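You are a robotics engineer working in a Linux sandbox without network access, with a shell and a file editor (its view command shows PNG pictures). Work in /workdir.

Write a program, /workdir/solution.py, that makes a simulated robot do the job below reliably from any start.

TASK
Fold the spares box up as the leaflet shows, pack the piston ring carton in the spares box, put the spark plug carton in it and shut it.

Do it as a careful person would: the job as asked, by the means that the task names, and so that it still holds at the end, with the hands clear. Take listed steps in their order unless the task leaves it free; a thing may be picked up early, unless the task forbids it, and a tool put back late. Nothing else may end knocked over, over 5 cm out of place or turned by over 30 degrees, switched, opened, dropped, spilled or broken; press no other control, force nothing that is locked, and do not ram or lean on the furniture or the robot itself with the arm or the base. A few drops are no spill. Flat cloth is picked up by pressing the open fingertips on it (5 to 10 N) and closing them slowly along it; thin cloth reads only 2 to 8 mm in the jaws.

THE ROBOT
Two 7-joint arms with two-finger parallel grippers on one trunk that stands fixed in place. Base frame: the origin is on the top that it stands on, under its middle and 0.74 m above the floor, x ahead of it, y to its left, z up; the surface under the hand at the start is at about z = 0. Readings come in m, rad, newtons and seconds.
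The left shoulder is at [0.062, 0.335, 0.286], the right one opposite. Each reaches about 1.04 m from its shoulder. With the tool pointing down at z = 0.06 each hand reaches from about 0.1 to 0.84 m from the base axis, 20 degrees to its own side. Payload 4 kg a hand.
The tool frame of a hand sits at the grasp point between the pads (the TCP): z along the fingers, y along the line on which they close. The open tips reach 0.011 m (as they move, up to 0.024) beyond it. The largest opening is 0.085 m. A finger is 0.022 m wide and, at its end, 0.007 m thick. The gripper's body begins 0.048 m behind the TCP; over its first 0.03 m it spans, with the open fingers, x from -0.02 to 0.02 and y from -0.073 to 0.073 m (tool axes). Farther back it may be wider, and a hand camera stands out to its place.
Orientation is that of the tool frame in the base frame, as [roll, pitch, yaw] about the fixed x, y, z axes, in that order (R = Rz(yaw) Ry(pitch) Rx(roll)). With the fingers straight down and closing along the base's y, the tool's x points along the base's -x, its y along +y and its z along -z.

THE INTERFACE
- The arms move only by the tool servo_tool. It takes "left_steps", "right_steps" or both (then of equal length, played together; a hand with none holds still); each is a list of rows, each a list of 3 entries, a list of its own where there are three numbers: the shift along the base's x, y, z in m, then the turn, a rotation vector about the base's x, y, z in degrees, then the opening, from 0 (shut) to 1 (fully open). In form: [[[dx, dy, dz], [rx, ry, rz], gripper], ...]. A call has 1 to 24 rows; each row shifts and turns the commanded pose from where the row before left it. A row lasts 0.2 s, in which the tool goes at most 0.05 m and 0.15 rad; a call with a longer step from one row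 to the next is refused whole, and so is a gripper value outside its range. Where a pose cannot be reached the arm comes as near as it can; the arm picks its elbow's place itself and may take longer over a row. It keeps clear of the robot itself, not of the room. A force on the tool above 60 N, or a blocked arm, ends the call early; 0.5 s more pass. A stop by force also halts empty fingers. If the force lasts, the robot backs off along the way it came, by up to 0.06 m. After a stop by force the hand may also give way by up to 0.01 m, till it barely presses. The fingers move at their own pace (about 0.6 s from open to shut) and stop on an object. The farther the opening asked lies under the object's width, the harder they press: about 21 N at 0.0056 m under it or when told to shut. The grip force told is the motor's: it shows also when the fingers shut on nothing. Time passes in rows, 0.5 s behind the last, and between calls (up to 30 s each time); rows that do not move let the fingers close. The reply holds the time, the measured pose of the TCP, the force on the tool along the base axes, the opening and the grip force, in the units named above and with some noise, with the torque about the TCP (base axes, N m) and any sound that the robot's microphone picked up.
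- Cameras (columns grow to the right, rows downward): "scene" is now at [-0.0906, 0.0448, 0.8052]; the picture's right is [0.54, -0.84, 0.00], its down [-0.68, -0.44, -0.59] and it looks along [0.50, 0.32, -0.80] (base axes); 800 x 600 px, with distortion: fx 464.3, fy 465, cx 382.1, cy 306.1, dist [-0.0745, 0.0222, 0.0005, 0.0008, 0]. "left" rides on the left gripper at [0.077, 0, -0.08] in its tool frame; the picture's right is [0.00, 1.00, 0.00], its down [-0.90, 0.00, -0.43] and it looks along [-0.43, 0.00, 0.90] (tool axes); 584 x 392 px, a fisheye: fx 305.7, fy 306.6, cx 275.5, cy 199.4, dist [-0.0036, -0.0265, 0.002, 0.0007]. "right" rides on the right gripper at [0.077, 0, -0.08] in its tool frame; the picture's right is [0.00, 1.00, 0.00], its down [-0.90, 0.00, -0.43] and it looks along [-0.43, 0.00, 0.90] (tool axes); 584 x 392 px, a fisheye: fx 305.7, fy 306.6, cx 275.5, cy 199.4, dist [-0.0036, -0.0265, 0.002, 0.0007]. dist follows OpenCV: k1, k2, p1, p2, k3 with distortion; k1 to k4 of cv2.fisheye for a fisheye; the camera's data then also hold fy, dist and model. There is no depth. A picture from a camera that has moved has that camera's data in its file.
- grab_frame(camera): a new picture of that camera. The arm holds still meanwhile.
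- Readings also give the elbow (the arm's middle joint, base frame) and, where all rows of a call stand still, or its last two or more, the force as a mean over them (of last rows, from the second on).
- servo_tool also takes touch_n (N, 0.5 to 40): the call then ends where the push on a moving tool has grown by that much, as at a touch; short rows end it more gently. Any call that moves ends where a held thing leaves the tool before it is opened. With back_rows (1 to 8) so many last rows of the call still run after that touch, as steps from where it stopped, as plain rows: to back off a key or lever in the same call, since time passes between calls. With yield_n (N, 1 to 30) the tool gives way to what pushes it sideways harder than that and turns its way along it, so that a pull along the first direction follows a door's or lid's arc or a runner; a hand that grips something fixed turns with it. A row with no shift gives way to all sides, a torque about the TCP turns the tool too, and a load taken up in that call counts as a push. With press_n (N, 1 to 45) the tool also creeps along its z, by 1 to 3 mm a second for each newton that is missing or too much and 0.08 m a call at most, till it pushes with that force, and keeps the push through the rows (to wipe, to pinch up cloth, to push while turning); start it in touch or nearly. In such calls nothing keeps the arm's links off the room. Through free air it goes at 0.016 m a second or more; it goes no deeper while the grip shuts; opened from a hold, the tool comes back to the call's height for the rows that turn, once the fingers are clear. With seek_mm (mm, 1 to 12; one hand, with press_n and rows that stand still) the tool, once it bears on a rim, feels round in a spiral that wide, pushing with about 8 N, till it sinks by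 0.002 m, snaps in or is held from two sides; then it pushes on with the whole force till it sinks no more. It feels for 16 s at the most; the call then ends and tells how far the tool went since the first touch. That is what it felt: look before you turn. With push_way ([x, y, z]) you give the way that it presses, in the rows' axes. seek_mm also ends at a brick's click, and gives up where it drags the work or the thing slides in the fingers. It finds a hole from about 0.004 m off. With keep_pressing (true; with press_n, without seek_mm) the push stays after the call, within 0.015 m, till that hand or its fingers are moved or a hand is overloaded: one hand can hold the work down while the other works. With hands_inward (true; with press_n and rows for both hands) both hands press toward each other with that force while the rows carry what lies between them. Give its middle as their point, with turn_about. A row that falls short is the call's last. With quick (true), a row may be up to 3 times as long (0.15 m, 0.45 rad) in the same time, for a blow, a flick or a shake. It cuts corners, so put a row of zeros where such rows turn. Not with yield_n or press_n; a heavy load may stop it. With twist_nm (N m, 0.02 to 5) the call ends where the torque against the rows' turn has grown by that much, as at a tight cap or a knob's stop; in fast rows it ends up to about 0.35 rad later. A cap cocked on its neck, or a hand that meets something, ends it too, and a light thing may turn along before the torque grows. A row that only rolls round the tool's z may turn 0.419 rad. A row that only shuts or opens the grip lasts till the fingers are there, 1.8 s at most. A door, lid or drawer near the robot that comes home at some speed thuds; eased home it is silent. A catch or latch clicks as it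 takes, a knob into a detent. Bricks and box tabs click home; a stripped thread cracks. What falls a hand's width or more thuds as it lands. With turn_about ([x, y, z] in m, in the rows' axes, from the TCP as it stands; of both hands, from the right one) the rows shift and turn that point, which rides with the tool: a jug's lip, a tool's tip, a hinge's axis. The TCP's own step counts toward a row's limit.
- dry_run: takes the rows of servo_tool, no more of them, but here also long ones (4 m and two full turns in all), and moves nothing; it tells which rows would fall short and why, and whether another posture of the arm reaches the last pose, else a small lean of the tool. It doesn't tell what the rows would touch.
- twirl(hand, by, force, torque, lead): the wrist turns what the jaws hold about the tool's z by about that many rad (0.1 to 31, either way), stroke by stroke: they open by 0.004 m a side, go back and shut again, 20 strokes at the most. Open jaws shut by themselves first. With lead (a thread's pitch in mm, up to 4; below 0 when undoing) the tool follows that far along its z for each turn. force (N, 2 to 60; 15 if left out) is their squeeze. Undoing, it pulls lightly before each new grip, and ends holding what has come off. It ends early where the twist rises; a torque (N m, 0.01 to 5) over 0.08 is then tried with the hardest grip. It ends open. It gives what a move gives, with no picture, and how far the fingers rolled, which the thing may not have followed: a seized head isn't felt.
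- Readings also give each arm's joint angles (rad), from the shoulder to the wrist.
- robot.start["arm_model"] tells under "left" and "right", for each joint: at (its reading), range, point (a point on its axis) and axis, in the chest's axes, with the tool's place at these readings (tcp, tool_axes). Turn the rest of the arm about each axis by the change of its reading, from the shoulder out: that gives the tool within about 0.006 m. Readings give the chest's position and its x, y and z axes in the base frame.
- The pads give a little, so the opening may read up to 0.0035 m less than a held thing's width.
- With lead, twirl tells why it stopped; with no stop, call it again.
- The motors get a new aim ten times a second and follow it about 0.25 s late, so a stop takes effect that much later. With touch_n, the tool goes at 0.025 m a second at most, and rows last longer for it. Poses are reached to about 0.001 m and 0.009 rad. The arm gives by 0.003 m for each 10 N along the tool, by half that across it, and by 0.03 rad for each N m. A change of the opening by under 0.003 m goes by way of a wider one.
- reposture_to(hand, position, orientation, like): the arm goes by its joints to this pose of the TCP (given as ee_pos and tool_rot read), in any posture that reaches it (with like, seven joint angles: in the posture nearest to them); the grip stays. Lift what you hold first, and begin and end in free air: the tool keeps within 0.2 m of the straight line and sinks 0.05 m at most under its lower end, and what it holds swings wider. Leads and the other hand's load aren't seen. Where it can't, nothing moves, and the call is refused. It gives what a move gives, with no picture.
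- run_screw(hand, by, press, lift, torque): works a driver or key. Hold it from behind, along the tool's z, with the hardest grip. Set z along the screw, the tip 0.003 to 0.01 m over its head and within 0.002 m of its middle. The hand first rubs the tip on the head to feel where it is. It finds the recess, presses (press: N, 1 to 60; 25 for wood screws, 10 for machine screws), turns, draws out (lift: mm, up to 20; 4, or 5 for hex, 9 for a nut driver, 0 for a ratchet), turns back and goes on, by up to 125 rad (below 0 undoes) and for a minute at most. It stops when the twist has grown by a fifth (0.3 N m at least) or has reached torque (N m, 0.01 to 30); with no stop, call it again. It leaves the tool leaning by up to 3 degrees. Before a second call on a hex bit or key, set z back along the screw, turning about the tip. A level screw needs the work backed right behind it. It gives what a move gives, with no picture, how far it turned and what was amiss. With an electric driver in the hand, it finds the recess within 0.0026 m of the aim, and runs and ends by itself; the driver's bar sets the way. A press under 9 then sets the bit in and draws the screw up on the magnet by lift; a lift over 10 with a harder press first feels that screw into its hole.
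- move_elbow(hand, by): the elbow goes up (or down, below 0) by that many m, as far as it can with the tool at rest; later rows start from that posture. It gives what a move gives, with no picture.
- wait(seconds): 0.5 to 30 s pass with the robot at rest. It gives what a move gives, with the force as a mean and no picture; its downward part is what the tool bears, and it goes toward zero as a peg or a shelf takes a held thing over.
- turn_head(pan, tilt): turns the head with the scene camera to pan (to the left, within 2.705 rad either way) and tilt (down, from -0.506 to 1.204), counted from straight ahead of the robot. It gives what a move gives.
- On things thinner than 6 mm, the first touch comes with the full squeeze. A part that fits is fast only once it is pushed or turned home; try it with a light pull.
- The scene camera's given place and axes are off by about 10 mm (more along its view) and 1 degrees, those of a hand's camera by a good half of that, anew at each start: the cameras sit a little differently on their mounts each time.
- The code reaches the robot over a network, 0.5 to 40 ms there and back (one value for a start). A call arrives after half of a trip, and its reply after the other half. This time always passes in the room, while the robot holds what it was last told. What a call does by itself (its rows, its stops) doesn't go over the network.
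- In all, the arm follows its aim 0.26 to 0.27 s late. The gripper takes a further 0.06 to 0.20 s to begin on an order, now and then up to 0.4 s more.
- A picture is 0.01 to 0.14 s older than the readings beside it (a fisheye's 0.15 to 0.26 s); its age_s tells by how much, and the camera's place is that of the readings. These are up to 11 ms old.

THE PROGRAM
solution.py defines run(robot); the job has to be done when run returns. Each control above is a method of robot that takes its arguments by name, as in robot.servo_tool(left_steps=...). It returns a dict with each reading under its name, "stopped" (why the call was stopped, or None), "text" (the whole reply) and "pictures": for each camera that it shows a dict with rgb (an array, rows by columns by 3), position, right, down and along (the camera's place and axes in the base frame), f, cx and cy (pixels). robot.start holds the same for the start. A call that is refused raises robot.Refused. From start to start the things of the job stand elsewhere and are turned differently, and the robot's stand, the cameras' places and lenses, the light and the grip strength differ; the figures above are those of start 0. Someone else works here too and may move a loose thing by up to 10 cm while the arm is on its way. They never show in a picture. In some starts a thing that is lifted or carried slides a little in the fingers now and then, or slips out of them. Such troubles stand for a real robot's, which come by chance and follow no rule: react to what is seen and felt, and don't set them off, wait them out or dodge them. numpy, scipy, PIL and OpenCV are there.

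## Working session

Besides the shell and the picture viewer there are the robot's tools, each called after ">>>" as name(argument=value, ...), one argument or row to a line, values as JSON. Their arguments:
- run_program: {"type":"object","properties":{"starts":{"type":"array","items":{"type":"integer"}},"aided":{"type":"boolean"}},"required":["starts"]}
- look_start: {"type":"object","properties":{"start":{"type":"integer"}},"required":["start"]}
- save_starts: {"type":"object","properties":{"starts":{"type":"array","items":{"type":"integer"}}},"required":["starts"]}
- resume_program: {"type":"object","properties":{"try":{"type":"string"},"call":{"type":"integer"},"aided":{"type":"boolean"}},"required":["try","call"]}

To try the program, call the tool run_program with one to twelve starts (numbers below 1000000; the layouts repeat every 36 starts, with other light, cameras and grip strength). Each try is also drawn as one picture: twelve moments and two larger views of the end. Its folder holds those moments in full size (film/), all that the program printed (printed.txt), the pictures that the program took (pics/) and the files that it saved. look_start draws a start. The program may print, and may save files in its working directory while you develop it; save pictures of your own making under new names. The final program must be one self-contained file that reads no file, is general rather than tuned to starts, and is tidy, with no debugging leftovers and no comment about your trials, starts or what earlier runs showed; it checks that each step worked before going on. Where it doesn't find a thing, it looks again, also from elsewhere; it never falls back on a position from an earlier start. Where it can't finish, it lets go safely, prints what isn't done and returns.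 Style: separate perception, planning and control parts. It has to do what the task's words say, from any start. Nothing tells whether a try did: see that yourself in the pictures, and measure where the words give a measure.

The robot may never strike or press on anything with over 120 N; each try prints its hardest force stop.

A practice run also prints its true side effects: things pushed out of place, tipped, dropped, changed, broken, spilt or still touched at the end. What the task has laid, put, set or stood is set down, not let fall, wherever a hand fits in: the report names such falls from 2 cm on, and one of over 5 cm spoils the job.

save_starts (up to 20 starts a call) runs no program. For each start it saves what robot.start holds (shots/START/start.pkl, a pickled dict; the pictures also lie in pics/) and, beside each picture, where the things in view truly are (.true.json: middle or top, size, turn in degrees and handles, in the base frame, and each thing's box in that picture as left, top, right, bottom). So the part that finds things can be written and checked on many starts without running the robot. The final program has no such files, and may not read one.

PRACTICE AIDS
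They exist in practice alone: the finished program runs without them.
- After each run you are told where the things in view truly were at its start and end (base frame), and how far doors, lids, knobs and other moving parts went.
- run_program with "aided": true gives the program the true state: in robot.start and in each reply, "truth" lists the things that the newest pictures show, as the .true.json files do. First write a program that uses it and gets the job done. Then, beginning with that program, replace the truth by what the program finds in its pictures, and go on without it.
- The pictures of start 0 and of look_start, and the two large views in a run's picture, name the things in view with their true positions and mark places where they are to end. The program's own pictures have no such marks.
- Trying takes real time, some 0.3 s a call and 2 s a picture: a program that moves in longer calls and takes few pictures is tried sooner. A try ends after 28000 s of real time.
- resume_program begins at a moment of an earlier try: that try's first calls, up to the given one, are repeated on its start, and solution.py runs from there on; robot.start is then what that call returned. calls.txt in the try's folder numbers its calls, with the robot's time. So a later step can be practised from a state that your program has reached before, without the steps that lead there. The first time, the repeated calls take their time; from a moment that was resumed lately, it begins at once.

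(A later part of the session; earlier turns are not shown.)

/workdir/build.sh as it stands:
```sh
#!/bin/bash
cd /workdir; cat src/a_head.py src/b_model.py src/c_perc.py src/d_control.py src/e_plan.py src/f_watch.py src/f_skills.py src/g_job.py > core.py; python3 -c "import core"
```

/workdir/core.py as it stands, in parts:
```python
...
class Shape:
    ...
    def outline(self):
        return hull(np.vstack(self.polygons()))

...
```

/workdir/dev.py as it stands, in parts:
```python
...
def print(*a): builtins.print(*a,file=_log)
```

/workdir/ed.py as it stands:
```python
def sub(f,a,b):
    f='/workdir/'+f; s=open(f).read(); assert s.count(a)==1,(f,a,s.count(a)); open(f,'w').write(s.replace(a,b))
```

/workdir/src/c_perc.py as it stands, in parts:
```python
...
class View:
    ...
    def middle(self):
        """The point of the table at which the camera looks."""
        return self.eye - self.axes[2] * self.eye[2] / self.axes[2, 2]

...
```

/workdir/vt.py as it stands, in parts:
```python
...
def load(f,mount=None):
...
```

```bash
cd /workdir && sed -n 1,191p src/c_perc.py; sed -n 252,366p src/c_perc.py
```

```text
# ============================================================================= perception

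Edges = namedtuple("Edges", "panel spot outward cut")

MOUNT_DOUBT = vec(0.012, 0.012, 0.012, 0.006, 0.006, 0.010)     # of a camera's given turn and place
ALL_TURNS = range(-180, 180, 3)
BLANK_SEEN, CARTON_SEEN, LEAFLET_SEEN = 0.035, 0.07, 0.06       # chance likenesses score less
SURE, PLAUSIBLE = 0.55, 0.35                    # shares of a panel's edges that a picture bears out
LEANING_DOUBT = 1.1                             # how much better a leaning carton has to fit than a flat one


def sample_edges():
    """Evenly spaced spots on the panels' outlines, and whether the card is cut or creased there."""
    rows = []
    for index, panel in enumerate(PANELS.values()):
        for a, b in zip(panel.outline, np.roll(panel.outline, -1, axis=0)):
            count = int(norm(b - a) / 0.01 + 0.3)
            outward = vec(b[1] - a[1], a[0] - b[0], 0) / norm(b - a)
            for k in range(count):
                spot = vec(*a + (b - a) * (k + 0.5) / count, CARD / 2)
                beyond = tuple((spot + 0.0005 * outward)[:2])
                joined = any(cv2.pointPolygonTest(other.outline.astype(np.float32), beyond, False) > 0
                             for other in PANELS.values())
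                rows.append((index, spot, outward, not joined))
    return Edges(*map(np.array, zip(*rows)))


def half_planes(outline):
    corners = hull(outline)
    normals = unit(np.roll(corners, -1, axis=0) - corners)[:, ::-1] * (1, -1)
    return normals, dot(normals, corners)


EDGES = sample_edges()
PANEL_BOUNDS = [half_planes(panel.outline) for panel in PANELS.values()]


def hand_spheres(pose, carries_camera):
    """Spheres (centre and radius) that cover a hand, as far as it can get in a camera's way."""
    half = pose.opening / 2
    spheres = [(0, side * y, z, radius) for side in (1, -1) for y, z, radius in (
        (half + 0.003, 0.014, 0.015), (half + 0.006, -0.004, 0.018), (0.8 * half + 0.016, -0.025, 0.022),
        (0.5 * half + 0.036, -0.045, 0.022), (0.055, -0.065, 0.024), (0.015, -0.06, 0.034))]
    if not carries_camera:
        spheres += [(0.07, 0, -0.09, 0.04)] + [(0, 0, -z, 0.055) for z in np.arange(0.1, 0.34, 0.04)]
    spheres = np.array(spheres)
    return np.column_stack([pose.p + spheres[:, :3] @ pose.R.T, spheres[:, 3]])


def card_tint(rgb):
    return rgb[..., 1] - 0.85 * rgb[..., 2]


class View:
    """A picture, with the means to find the points of the room in it."""

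    def __init__(self, picture, mount, spheres):
        self.picture = picture
        self.rgb = cv2.GaussianBlur(picture["rgb"].astype(np.float32), (0, 0), 0.7)
        self.axes = np.array([picture[name] for name in ("right", "down", "along")], float)
        self.mount = mount
        self.spheres = spheres

    @property
    def eye(self):
        return self.picture["position"] - self.mount[3:] @ self.axes

    @property
    def middle(self):
        """The point of the table at which the camera looks."""
        return self.eye - self.axes[2] * self.eye[2] / self.axes[2, 2]

    def pixels(self, points):
        lens, k = self.picture, self.picture["dist"]
        seen = (points - self.eye) @ self.axes.T
        x, y, z = np.moveaxis(seen + np.cross(self.mount[:3], seen), -1, 0)
        if lens["model"] == "fisheye":
            radius = np.hypot(x, y) + 1e-9
            t = np.minimum(np.arctan2(radius, z), 1.4)
            scale = t * np.polyval([*k[::-1], 1], t * t) / radius
            x, y = x * scale, y * scale
        else:
            a, b = np.clip([x, y] / np.maximum(z, 1e-3), -1.5, 1.5)
            r2 = a * a + b * b
            scale = 1 + r2 * (k[0] + r2 * (k[1] + r2 * k[4])) + 2 * (k[2] * b + k[3] * a)
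            x, y = a * scale + k[3] * r2, b * scale + k[2] * r2
        return np.stack([lens["f"] * x + lens["cx"], lens["fy"] * y + lens["cy"]], axis=-1)

    def shows(self, points):
        """Whether these points lie within the picture and behind no hand."""
        pixels, rays = self.pixels(points), points - self.eye
        length = np.linalg.norm(rays, axis=-1)
        shown = ((pixels > 3) & (pixels < vec(*self.rgb.shape[1::-1]) - 4)).all(axis=-1)
        shown &= rays @ self.axes[2] > 0.55 * length
        for *centre, radius in self.spheres:
            along = np.clip(rays @ (centre - self.eye) / length, 0, length)
            shown &= norm(centre - self.eye) ** 2 - along ** 2 > radius ** 2
        return shown

    def plan(self, middle, reach, cell, height):
        """The picture redrawn from straight above, and where that drawing is to be trusted."""
        steps = np.arange(-round(reach / cell), round(reach / cell) + 1) * cell
        x, y = np.meshgrid(middle[0] + steps, middle[1] + steps)
        points = np.dstack([x, y, np.full_like(x, height)])
        blur = cell * self.picture["f"] / self.eye[2] / 3
        rgb = cv2.remap(cv2.GaussianBlur(self.rgb, (0, 0), blur), self.pixels(points).astype(np.float32),
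                        None, cv2.INTER_LINEAR)
        return rgb, self.shows(points)


# ----------------------------------------------------------------------------- coarse search

def stand_out(image, known, cells):
    """How much each known cell differs from its surroundings."""
    weight = known.astype(np.float32)
    around = cv2.GaussianBlur(image * weight, (0, 0), cells) / (cv2.GaussianBlur(weight, (0, 0), cells) + 1e-6)
    return (image - around) * weight


def best_match(view, contrast, middle, cell, height, shapes, rim):
    """Slide each of `shapes` (a place with its polygons) over a plan; give the best place and its score."""
    best = -np.inf, None
    for place, polygons in shapes:
        shadows = [(view.eye + (p - view.eye) * ((view.eye[2] - height) / np.maximum(view.eye[2] - p[:, 2:], 0.1))
                    - place.origin)[:, :2] / cell for p in polygons]
        half = min(int(np.abs(np.vstack(shadows)).max() + 2.5 * rim / cell), len(contrast) // 2)
        mask = np.zeros((2 * half + 1,) * 2, np.float32)
        for shadow in shadows:
            cv2.fillPoly(mask, [np.round((shadow + half) * 16).astype(np.int32)], 1, shift=4)
        stencil = cv2.GaussianBlur(mask, (0, 0), 0.8) - cv2.GaussianBlur(mask, (0, 0), rim / cell)
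        scores = cv2.filter2D(contrast, -1, stencil / np.abs(stencil).sum(), borderType=cv2.BORDER_CONSTANT)
        _, score, _, spot = cv2.minMaxLoc(scores)
        if score > best[0]:
            best = score, Frame(middle[:2] + (vec(*spot) - len(contrast) // 2) * cell, place.yaw)
    return best


def search_box(view, box, reach, turns):
    """The place, within `reach` of where `box` is thought to be, at which its outline fits best."""
    cell, middle = 0.004, box.frame.origin
    rgb, known = view.plan(middle, reach + 0.3, cell, CARD)
    contrast = np.clip(stand_out(np.log(np.maximum(card_tint(rgb), 0) + 15), known, 3), -0.2, 0.2)
    turned_boxes = [box.changed(box.frame.moved(turn=turn)) for turn in turns]
    score, place = best_match(view, contrast, middle, cell, CARD,
                              [(b.frame, b.polygons()) for b in turned_boxes], 0.012)
    return box.changed(place), score


def search_leaflet(view, place, first_turns):
    """The leaflet, somewhere round `place`, as its white silhouette fits best; and a score."""
    for turns in (first_turns, range(-10, 11, 2), range(-3, 4)):
        rgb, known = view.plan(place.origin, 0.55, 0.005, 0)
        contrast = np.clip(stand_out(np.log(rgb.min(axis=2) + 30), known, 6), -0.3, 0.3)
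        leaflets = [Leaflet(place.moved(turn=turn)) for turn in turns]
        score, place = best_match(view, contrast, place.origin, 0.005, 0,
                                  [(leaflet.frame, leaflet.polygons()) for leaflet in leaflets], 0.02)
    return Leaflet(place), score


def carton_corners(carton, place, tilt):
    """The corners of a carton that rests on the table with one end raised by `tilt`."""
    corners = np.array([*product((-0.5, 0.5), repeat=3)]) * carton.size @ rot_y(tilt)
    return place.world(corners - UP * corners[:, 2].min())


def match_carton(view, carton, place, tilt, reach, cell, turns):
    """The place, within `reach` of `place`, at which the carton's colour best fills its silhouette."""
    def silhouette(place):
        corners = carton_corners(carton, place, tilt)
        return place, [corners[cv2.convexHull(view.pixels(corners).astype(np.float32), returnPoints=False)[:, 0]]]

    height = carton_corners(carton, place, tilt)[:, 2].mean() + 0.2 * carton.size[2]
    rgb, known = view.plan(place.origin, reach, cell, height)
    colour = np.clip(rgb @ np.float32(carton.tint) / (rgb.mean(axis=2) + 60), 0, 0.6)
    return best_match(view, stand_out(colour, known, 0.02 / cell) / 0.6, place.origin, cell, height,
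                      [silhouette(place.moved(turn=turn)) for turn in turns], 0.008)


def search_carton(view, carton, walls):
    """Where the carton is, and a score.  If it leans on one of `walls`, the place is raised with its middle."""
    def refine(tilt):
        _, place = match_carton(view, carton, rough, tilt, 0.09, 0.002, range(0, 360 if tilt else 180, 6))
        score, place = match_carton(view, carton, place, tilt, 0.08, 0.0012, range(-6, 7, 2))
        place.origin[2] = carton_corners(carton, place, tilt)[:, 2].mean() - carton.size[2] / 2
        return place, score / (LEANING_DOUBT if tilt else 1)

    _, rough = match_carton(view, carton, Frame(view.middle, 90), 0, 0.4, 0.003, np.arange(-90, 90, 7.5))
    by_a_wall = any(gap_between(carton_outline(carton, rough), wall) < 0.012 for wall in walls)
    return max(map(refine, (0, 35, 55, 75) if by_a_wall else (0,)), key=lambda found: found[1])


        return map(np.array, zip(*box.placements().values()))

    def _first_hits(self, R, t, rays):
        """At what multiple of its length each ray first meets the card, and on which panel."""
        depths = np.full((len(PANELS), len(rays)), np.inf)
        for index, (normals, limits) in enumerate(PANEL_BOUNDS):
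            eye, ways = (self.view.eye - t[index]) @ R[index], rays @ R[index]
            depth = (np.clip(eye[2], 0, CARD) - eye[2]) / (ways[:, 2] + 1e-12)
            hit = (depth > 0) & ((eye[:2] + depth[:, None] * ways[:, :2]) @ normals.T < limits + 0.0004).all(axis=1)
            depths[index, hit] = depth[hit]
        return depths.min(axis=0), depths.argmin(axis=0)

    def find(self, reach):
        """How many pixels off each spot its edge lies, and how clear it is (0 to 1)."""
        if not len(self.pixels):
            return np.zeros(0), np.zeros(0)
        offsets = np.arange(-reach - 2, reach + 2.1, 0.5)
        middle = self.pixels[:, None] + offsets[:, None] * self.normals[:, None]
        lines = np.array([cv2.remap(self.view.rgb, (middle + k * self.stride[:, None]).astype(np.float32),
                                    None, cv2.INTER_LINEAR) for k in range(-4, 5)])
        tint, brightness, green = card_tint(lines).mean(axis=0), lines[..., 1].mean(axis=0), lines[:, :, 2:-2, 1]
        rise = 0.2 * self.raised[:, None] * (brightness[:, 4:] - brightness[:, :-4])
        ripple = np.abs(green[:-4] - 2 * green[2:-2] + green[4:]).mean(axis=0)
        signal = np.where(self.rippled[:, None], ripple, np.maximum(tint[:, :-4] - tint[:, 4:], rise))
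        full = np.where(self.rippled[:, None], 0.25 * green.mean(axis=0) + 2, 0.2 * tint[:, :-4] + 2)
        before, top, after = signal[:, :-2], signal[:, 1:-1], signal[:, 2:]
        clear = np.clip(top / np.maximum(full[:, 1:-1], 2), 0, 1) * ((top >= before) & (top > after))
        offsets = offsets[3:-3] + np.clip(0.25 * (before - after) / np.minimum(before - 2 * top + after, -1e-6), -1, 1)
        best = np.arange(len(top)), (clear * np.abs(top) ** 0.5 * np.exp(-0.5 * (offsets / reach) ** 2)).argmax(axis=1)
        return offsets[best], clear[best]

    def drift(self, box):
        """How far the spots move across their edges when the box, or the view's mount, is changed."""
        R, t = self._placements(box)
        points = np.einsum("nij,nj->ni", R[self.panel], self.spots) + t[self.panel]
        return dot(self.view.pixels(points) - self.pixels, self.normals)

    def backing(self, reach=1.5):
        """For each spot, from 0 to 1, how well the picture bears it out."""
        offsets, clear = self.find(reach)
        return clear * (np.abs(offsets) <= reach)


def fit_box(views, box, loose=(), calibrate=False, reaches=(10, 6, 3, 2)):
    """Adjust the box's place and folds, and on request the camera's mount, to the edges in view."""
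    names = [name for name in PANELS if name in loose or abs(box.angles[name]) > 3]
    doubt = np.r_[0.01, 0.01, 3, [12 if name in loose else 3 for name in names], MOUNT_DOUBT[:6 * calibrate]]
    start, given, change = box, views[0].mount, np.zeros(len(doubt))

    def apply(change):
        amounts = change * doubt
        for view in views if calibrate else ():
            view.mount = given + amounts[-6:]
        return start.changed(start.frame.moved(*amounts[:3]),
                             {name: start.angles[name] + by for name, by in zip(names, amounts[3:])})

    def drift(outlines, change):
        changed = apply(change)
        return np.concatenate([outline.drift(changed) for outline in outlines])

    for reach in reaches:
        outlines = [Outline(view, box) for view in views]
        offsets, clear = map(np.concatenate, zip(*(outline.find(reach) for outline in outlines)))
        slopes = np.column_stack([drift(outlines, change + 0.01 * way) / 0.01 for way in np.eye(len(doubt))])
        step = np.zeros(len(doubt))
        for spread in np.geomspace(reach, max(0.6, reach / 6), 8):
            weighted = slopes.T * clear / (1 + ((offsets - slopes @ step) / spread) ** 2) ** 2
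            step = np.linalg.solve(weighted @ slopes + np.eye(len(doubt)), weighted @ offsets - change)
        change += step
        box = apply(change)
    return box


def agreement(views, box, panels=PANELS):
    """The share of these panels' edges, and of those that hang on them, that the views bear out."""
    wanted = set(panels)
    for name, panel in PANELS.items():
        if panel.parent in wanted:
            wanted.add(name)
    indices = [index for index, name in enumerate(PANELS) if name in wanted]
    outlines = [Outline(view, box) for view in views]
    backing = np.concatenate([outline.backing()[np.isin(outline.panel, indices)] for outline in outlines])
    return backing.sum() / (len(backing) + 1)


def support(views, box, reach=1.5):
    """A score that grows with each edge that the views bear out, and falls with each that they do not."""
    return sum((Outline(view, box).backing(reach) - 0.45).sum() for view in views)


def search_folds(views, box, panels):
    """Try the panels at all angles, two at a time; give the few boxes that the views bear out best."""
    for names in dict.fromkeys((tuple(panels[:2]), tuple(panels[-2:]))):
        trials = [box.changed(angles=zip(names, angles)) for angles in product(range(-10, 106, 5), repeat=len(names))]
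        trials = sorted(filter(Box.can_rest, trials), key=lambda trial: -support(views, trial, 3))
        box = trials[0]
    return trials[:4]


def recognise(views, guesses, panels):
    """The box as the views show it, with `panels` at whatever angles they stand; None if in doubt."""
    def certainty(box):
        return min([agreement(views, box) - 0.1, *(agreement(views, box, [name]) for name in leading_panels(panels))])

    def best_of(known, starts):
        boxes = known + [fit_box(views, start, panels) for start in starts]
        return max(boxes, key=lambda box: support(views, box) + 1.5 * (box in known))

    best = best_of([], guesses)
    best = best_of([best], search_folds(views, best, panels))
    if certainty(best) < SURE:
        best = best_of([best], [search_box(views[-1], guess, 0.12, range(-60, 61, 3))[0] for guess in guesses])
        best = best_of([best], search_folds(views, guesses[-1].changed(best.frame), panels))
    return best if certainty(best) > PLAUSIBLE else None
```

```bash
cd /workdir && python3 -c "
from ed import sub
sub('src/c_perc.py','((outline - middle)[:, :2] + reach)','(outline[:, :2] - middle[:2] + reach)')
" && ./build.sh && python3 t21.py; cat m5.py
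```

```text
0 [-0.09, -0.17] 9 lean 40 to -1 cam -91 [0.147, -0.168] 69 0.4s
1 [0.16, -0.45] 9 lean 25 to 61 cam -1 [0.13, -0.067] 78 0.5s
2 [-0.04, -0.12] 9 lean 40 to -12 cam -102 [0.24, -0.06] 74 0.1s
3 [0.17, -0.37] 9 lean 40 to 74 cam -16 [0.259, 0.012] 60 0.3s
4 [0.03, -0.16] 9 lean 25 to 38 cam -52 [0.349, 0.063] 52 0.1s
5 [0.1, -0.07] 9 lean 12 to 30 cam -60 [0.445, 0.1] 43 0.1s
6 [0.17, -0.09] 9 lean 12 to 43 cam 43 [0.521, 0.145] 32 0.1s
['piston ring carton']
[0.7 0.  0. ] 45.0 0.9957654476165771
piston ring carton 0.010744224922357937 [0.118, 0.08, 0.0] 0.010744224922357937
spark plug carton -0.14378089621667153 [0.159, 0.076, 0.0] 0.027122196552673672
lean 40 to -55 cam 59
[0.8 0.7 0. ] 100.0 0.36334943771362305
from vt import *
from PIL import ImageDraw
def plan(files):
    out=None
    for f in files:
        d=pickle.load(open(f,'rb')); v=View(d['pic'],np.zeros(6),d['spheres']); rgb,k=v.plan(vec(.45,.1,0),.75,.002,0)
        if out is None: out=np.zeros_like(rgb); have=np.zeros(k.shape,bool)
        m=k&~have; out[m]=rgb[m]; have|=k
    return out
def px(p): return (750-((p[1]-.1)/.002+375),750-((p[0]-.45)/.002+375))
def render(files,shapes=()):
    o=plan(files); im=Image.fromarray(np.clip(o,0,255).astype(np.uint8).transpose(1,0,2)[::-1,::-1].copy()); D=ImageDraw.Draw(im)
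    for g in np.arange(-.4,1.31,.1):
        D.text((px((0,g))[0]-8,2),'%.1f'%g,fill='yellow'); D.text((2,px((g,0))[1]-5),'%.1f'%g,fill='yellow')
        for h in np.arange(-.4,1.31,.1): x,y=px((g,h)); D.ellipse((x-1,y-1,x+1,y+1),fill='yellow')
    for poly,c in shapes: D.line([px(p) for p in list(poly)+[poly[0]]],fill=c)
    return im
if __name__=='__main__':
    S=[(p,'cyan') for p in Box(TRAY_PLACE).polygons()]+[(footprint(Frame((.351,.041),-11),.193,.42),'red'),(footprint(TRAY_PLACE.moved(0,.55,180),.193,.42),'red')]
    render(['runs/060_start4/v010_left.pkl','runs/060_start4/v007_left.pkl','runs/060_start4/v011_scene.pkl'],S).save('v/m.png')
```

View /workdir/v/m.png

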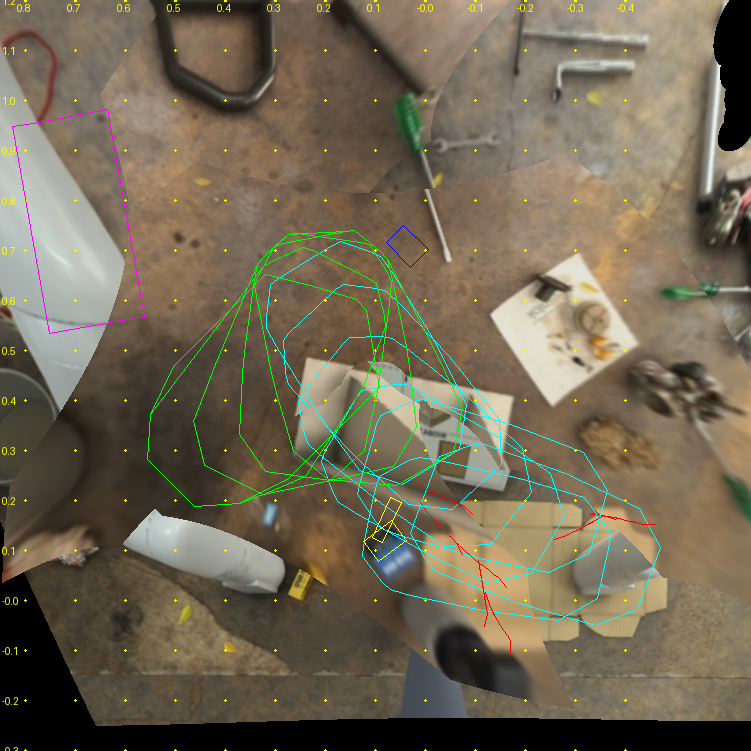

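```bash
cd /workdir; python3 -c "
import json,glob
for f in sorted(glob.glob('shots/4/pics/*.true.json')):
    d=json.load(open(f)); print(f,[t['name'] for t in (d if isinstance(d,list) else d.get('things',d))])
"; cat > solution.py <<'E'
import sys; sys.path.insert(0,'/workdir'); import harness
def run(robot): harness.go(robot, until='the far side')
E
```

```text
shots/4/pics/000_left.true.json ['spares box', 'piston ring carton', 'spares box inside', 'spark plug carton', 'idle screw', 'pilot jet', 'throttle lever', 'choke knob', 'float bowl', 'fallen leaf', 'stripped carburettor', 'float pin', 'jet needle', 'fallen leaf', 'box leaflet', 'big screwdriver']
shots/4/pics/000_right.true.json ['spares box', 'piston ring carton', 'spares box inside', 'spark plug carton', 'idle screw', 'pilot jet', 'throttle lever', 'choke knob', 'float bowl', 'fallen leaf', 'stripped carburettor', 'float pin', 'jet needle', 'fallen leaf', 'box leaflet', 'big screwdriver']
shots/4/pics/000_scene.true.json ['spares box', 'piston ring carton', 'spares box inside', 'spark plug carton', 'idle screw', 'pilot jet', 'throttle lever', 'choke knob', 'float bowl', 'fallen leaf', 'stripped carburettor', 'float pin', 'jet needle', 'fallen leaf', 'box leaflet', 'big screwdriver']
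```

```bash
cd /workdir && python3 -c "
import json,glob
d=json.load(open('shots/4/pics/000_scene.true.json'))
for t in (d if isinstance(d,list) else d.get('things',d)): print(t['name'],t.get('centre'),t.get('size'),t.get('yaw'))
"
```

```text
spares box [0.061, -0.174, 0.002] [0.173, 0.143, 0.003] 179.0
piston ring carton [0.118, 0.08, 0.009] [0.07, 0.05, 0.018] 126.0
spares box inside None [0.146, 0.106] 179.0
spark plug carton [0.044, 0.241, 0.011] [0.088, 0.024, 0.022] -25.0
idle screw [0.433, -0.502, 0.079] None None
pilot jet [0.445, -0.465, 0.083] [0.006, 0.007, 0.02] -70.0
throttle lever [0.42, -0.493, 0.047] None None
choke knob [0.398, -0.468, 0.054] None None
float bowl [0.522, -0.646, 0.02] [0.061, 0.059, 0.04] -48.0
fallen leaf [0.434, -0.702, 0.001] [0.038, 0.013, 0.002] -120.0
stripped carburettor [0.443, -0.458, 0.046] [0.102, 0.088, 0.091] -70.0
float pin [0.503, -0.574, 0.001] [0.03, 0.003, 0.003] -37.0
jet needle [0.52, -0.539, 0.001] [0.056, 0.003, 0.003] -44.0
fallen leaf [0.502, -0.739, 0.001] [0.026, 0.009, 0.002] -95.0
box leaflet [0.351, 0.041, 0.133] [0.42, 0.193, 0.265] -101.0
big screwdriver [0.256, -0.611, 0.013] [0.236, 0.03, 0.026] 33.0
```

>>> run_program(
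  starts=[4,40,76],
  aided=true,
)

```text
start 4: the program ran to its end; ended at 107 s after 63 calls; force stops 0; side effects: none; picture: runs/064_start4/film.png
truly, at the start (base frame, m): spares box middle [0.061, -0.174, 0.002], turned 179.0 degrees; piston ring carton middle [0.118, 0.08, 0.009], turned 126.0 degrees; spares box inside top [0.061, -0.176, 0.003], turned 179.0 degrees; spark plug carton middle [0.044, 0.241, 0.011], turned -25.0 degrees; idle screw middle [0.433, -0.502, 0.079], turned to 180.0 degrees (shut 0.0, open 540.0); pilot jet middle [0.445, -0.465, 0.083], turned -70.0 degrees; throttle lever middle [0.42, -0.493, 0.047], turned to -0.0 degrees (shut 0.0, open 75.0); choke knob middle [0.398, -0.468, 0.054], slid to 0.0 (shut 0.0, open 0.013); float bowl middle [0.522, -0.646, 0.02], turned -48.0 degrees; fallen leaf middle [0.434, -0.702, 0.001], turned -120.0 degrees; stripped carburettor middle [0.443, -0.458, 0.046], turned -70.0 degrees; float pin middle [0.503, -0.574, 0.001], turned -37.0 degrees; jet needle middle [0.52, -0.539, 0.001], turned -44.0 degrees; fallen leaf middle [0.502, -0.739, 0.001], turned -95.0 degrees; box leaflet middle [0.351, 0.041, 0.133], turned -101.0 degrees; big screwdriver middle [0.256, -0.611, 0.013], turned 33.0 degrees
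truly, at the end (base frame, m): spares box middle [0.061, -0.174, 0.002], turned 179.0 degrees; piston ring carton middle [0.118, 0.08, 0.009], turned 126.0 degrees; spares box inside top [0.061, -0.176, 0.003], turned 179.0 degrees; spark plug carton middle [0.044, 0.241, 0.011], turned -25.0 degrees; idle screw middle [0.433, -0.502, 0.079], turned to 180.0 degrees (shut 0.0, open 540.0); stripped carburettor middle [0.443, -0.458, 0.046], turned -70.0 degrees; choke knob middle [0.398, -0.468, 0.054], slid to 0.0 (shut 0.0, open 0.013); twin float middle [0.504, -0.351, 0.009], turned -67.0 degrees; throttle lever middle [0.42, -0.493, 0.047], turned to -0.0 degrees (shut 0.0, open 75.0); diaphragm cover middle [0.564, -0.341, 0.009], turned -80.0 degrees; plunger nut middle [0.478, -0.314, 0.006], turned -125.0 degrees; slide spring middle [0.559, -0.288, 0.008], turned 17.0 degrees; main jet middle [0.528, -0.269, 0.004], turned 4.0 degrees; printed wrapper middle [0.542, -0.287, 0.0], its own corners [[0.388, -0.261, 0.006], [0.511, -0.44, 0.0], [0.696, -0.313, 0.004], [0.573, -0.134, 0.007]], 100% lying open; fallen leaf middle [0.623, -0.337, 0.002], turned -115.0 degrees; cable bracket middle [0.605, -0.298, 0.006], turned 10.0 degrees
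truly, parts that move: idle screw turns from 0 (shut) to 540 (open) degrees: 180 at the start, 180 to 180 on the way, 180 at the end; throttle lever turns from 0 (shut) to 75 (open) degrees: -0 at the start, -0 to -0 on the way, -0 at the end; choke knob slides from 0 (shut) to 13 (open) mm: 0 at the start, 0 to 0 on the way, 0 at the end

start 40: the program ran to its end; ended at 95 s after 55 calls; force stops 0; side effects: none; picture: runs/064_start40/film.png
truly, at the start (base frame, m): spares box middle [0.061, -0.174, 0.002], turned 179.0 degrees; piston ring carton middle [0.118, 0.08, 0.009], turned 126.0 degrees; spares box inside top [0.061, -0.176, 0.003], turned 179.0 degrees; spark plug carton middle [0.044, 0.241, 0.011], turned -25.0 degrees; idle screw middle [0.433, -0.502, 0.079], turned to 180.0 degrees (shut 0.0, open 540.0); pilot jet middle [0.445, -0.465, 0.083], turned -70.0 degrees; throttle lever middle [0.42, -0.493, 0.047], turned to -0.0 degrees (shut 0.0, open 75.0); choke knob middle [0.398, -0.468, 0.054], slid to 0.0 (shut 0.0, open 0.013); float bowl middle [0.522, -0.646, 0.02], turned -48.0 degrees; stripped carburettor middle [0.443, -0.458, 0.046], turned -70.0 degrees; fallen leaf middle [0.434, -0.702, 0.001], turned -120.0 degrees; jet needle middle [0.52, -0.539, 0.001], turned -44.0 degrees; fallen leaf middle [0.502, -0.738, 0.001], turned -95.0 degrees; box leaflet middle [0.351, 0.041, 0.133], turned -101.0 degrees; short screwdriver middle [0.615, -0.563, 0.01], turned -90.0 degrees; big screwdriver middle [0.257, -0.611, 0.013], turned 33.0 degrees
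truly, at the end (base frame, m): spares box middle [0.061, -0.174, 0.002], turned 179.0 degrees; piston ring carton middle [0.118, 0.08, 0.009], turned 126.0 degrees; spares box inside top [0.061, -0.176, 0.003], turned 179.0 degrees; spark plug carton middle [0.044, 0.241, 0.011], turned -25.0 degrees; box leaflet middle [0.846, 0.583, 0.133], turned 15.0 degrees; idle screw middle [0.433, -0.502, 0.079], turned to 180.0 degrees (shut 0.0, open 540.0); stripped carburettor middle [0.443, -0.458, 0.046], turned -70.0 degrees; choke knob middle [0.398, -0.468, 0.054], slid to 0.0 (shut 0.0, open 0.013); twin float middle [0.504, -0.351, 0.009], turned -67.0 degrees; throttle lever middle [0.42, -0.493, 0.047], turned to -0.0 degrees (shut 0.0, open 75.0); diaphragm cover middle [0.564, -0.34, 0.009], turned -80.0 degrees; plunger nut middle [0.478, -0.314, 0.006], turned -125.0 degrees; slide spring middle [0.559, -0.288, 0.008], turned 17.0 degrees; fallen leaf middle [0.832, 0.432, 0.001], turned -94.0 degrees; main jet middle [0.528, -0.269, 0.004], turned 4.0 degrees; printed wrapper middle [0.542, -0.287, 0.0], its own corners [[0.388, -0.261, 0.006], [0.511, -0.44, 0.0], [0.696, -0.313, 0.004], [0.573, -0.134, 0.007]], 100% lying open
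truly, parts that move: idle screw turns from 0 (shut) to 540 (open) degrees: 180 at the start, 180 to 180 on the way, 180 at the end; throttle lever turns from 0 (shut) to 75 (open) degrees: -0 at the start, -0 to -0 on the way, -0 at the end; choke knob slides from 0 (shut) to 13 (open) mm: 0 at the start, 0 to 0 on the way, 0 at the end

start 76: the program ran to its end; ended at 80 s after 42 calls; force stops 0; side effects: none; picture: runs/064_start76/film.png
truly, at the start (base frame, m): spares box middle [0.061, -0.174, 0.002], turned 179.0 degrees; piston ring carton middle [0.118, 0.08, 0.009], turned 126.0 degrees; spares box inside top [0.061, -0.176, 0.003], turned 179.0 degrees; spark plug carton middle [0.044, 0.241, 0.011], turned -25.0 degrees; idle screw middle [0.433, -0.502, 0.079], turned to 180.0 degrees (shut 0.0, open 540.0); box leaflet middle [0.351, 0.041, 0.133], turned -101.0 degrees; pilot jet middle [0.445, -0.465, 0.083], turned -70.0 degrees; throttle lever middle [0.42, -0.493, 0.047], turned to -0.0 degrees (shut 0.0, open 75.0); choke knob middle [0.398, -0.468, 0.054], slid to 0.0 (shut 0.0, open 0.013); stripped carburettor middle [0.443, -0.458, 0.046], turned -70.0 degrees; float bowl middle [0.522, -0.646, 0.02], turned -48.0 degrees; fallen leaf middle [0.434, -0.702, 0.001], turned -120.0 degrees; float pin middle [0.503, -0.574, 0.001], turned -37.0 degrees; throttle slide middle [0.622, -0.238, 0.018], turned -108.0 degrees; jet needle middle [0.52, -0.539, 0.001], turned -44.0 degrees; fallen leaf middle [0.502, -0.738, 0.001], turned -95.0 degrees
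truly, at the end (base frame, m): spares box middle [0.061, -0.174, 0.002], turned 179.0 degrees; piston ring carton middle [0.118, 0.08, 0.009], turned 126.0 degrees; spares box inside top [0.061, -0.176, 0.003], turned 179.0 degrees; spark plug carton middle [0.044, 0.241, 0.011], turned -25.0 degrees; box leaflet middle [0.849, 0.584, 0.133], turned 15.0 degrees; idle screw middle [0.433, -0.502, 0.079], turned to 180.0 degrees (shut 0.0, open 540.0); stripped carburettor middle [0.443, -0.458, 0.046], turned -70.0 degrees; choke knob middle [0.398, -0.468, 0.054], slid to 0.0 (shut 0.0, open 0.013); twin float middle [0.504, -0.351, 0.009], turned -67.0 degrees; throttle lever middle [0.42, -0.493, 0.047], turned to -0.0 degrees (shut 0.0, open 75.0); diaphragm cover middle [0.564, -0.34, 0.009], turned -80.0 degrees; plunger nut middle [0.478, -0.314, 0.006], turned -125.0 degrees; slide spring middle [0.559, -0.288, 0.008], turned 17.0 degrees; main jet middle [0.528, -0.269, 0.004], turned 4.0 degrees; printed wrapper middle [0.542, -0.287, 0.0], its own corners [[0.388, -0.261, 0.006], [0.511, -0.44, 0.0], [0.696, -0.313, 0.004], [0.573, -0.134, 0.007]], 100% lying open; fallen leaf middle [0.623, -0.337, 0.002], turned -115.0 degrees
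truly, parts that move: idle screw turns from 0 (shut) to 540 (open) degrees: 180 at the start, 180 to 180 on the way, 180 at the end; throttle lever turns from 0 (shut) to 75 (open) degrees: -0 at the start, -0 to -0 on the way, -0 at the end; choke knob slides from 0 (shut) to 13 (open) mm: 0 at the start, 0 to 0 on the way, 0 at the end; spares box left front ear turns from 90 (shut) to 0 (open) degrees: -0 at the start, -0 to -0 on the way, -0 at the end
```

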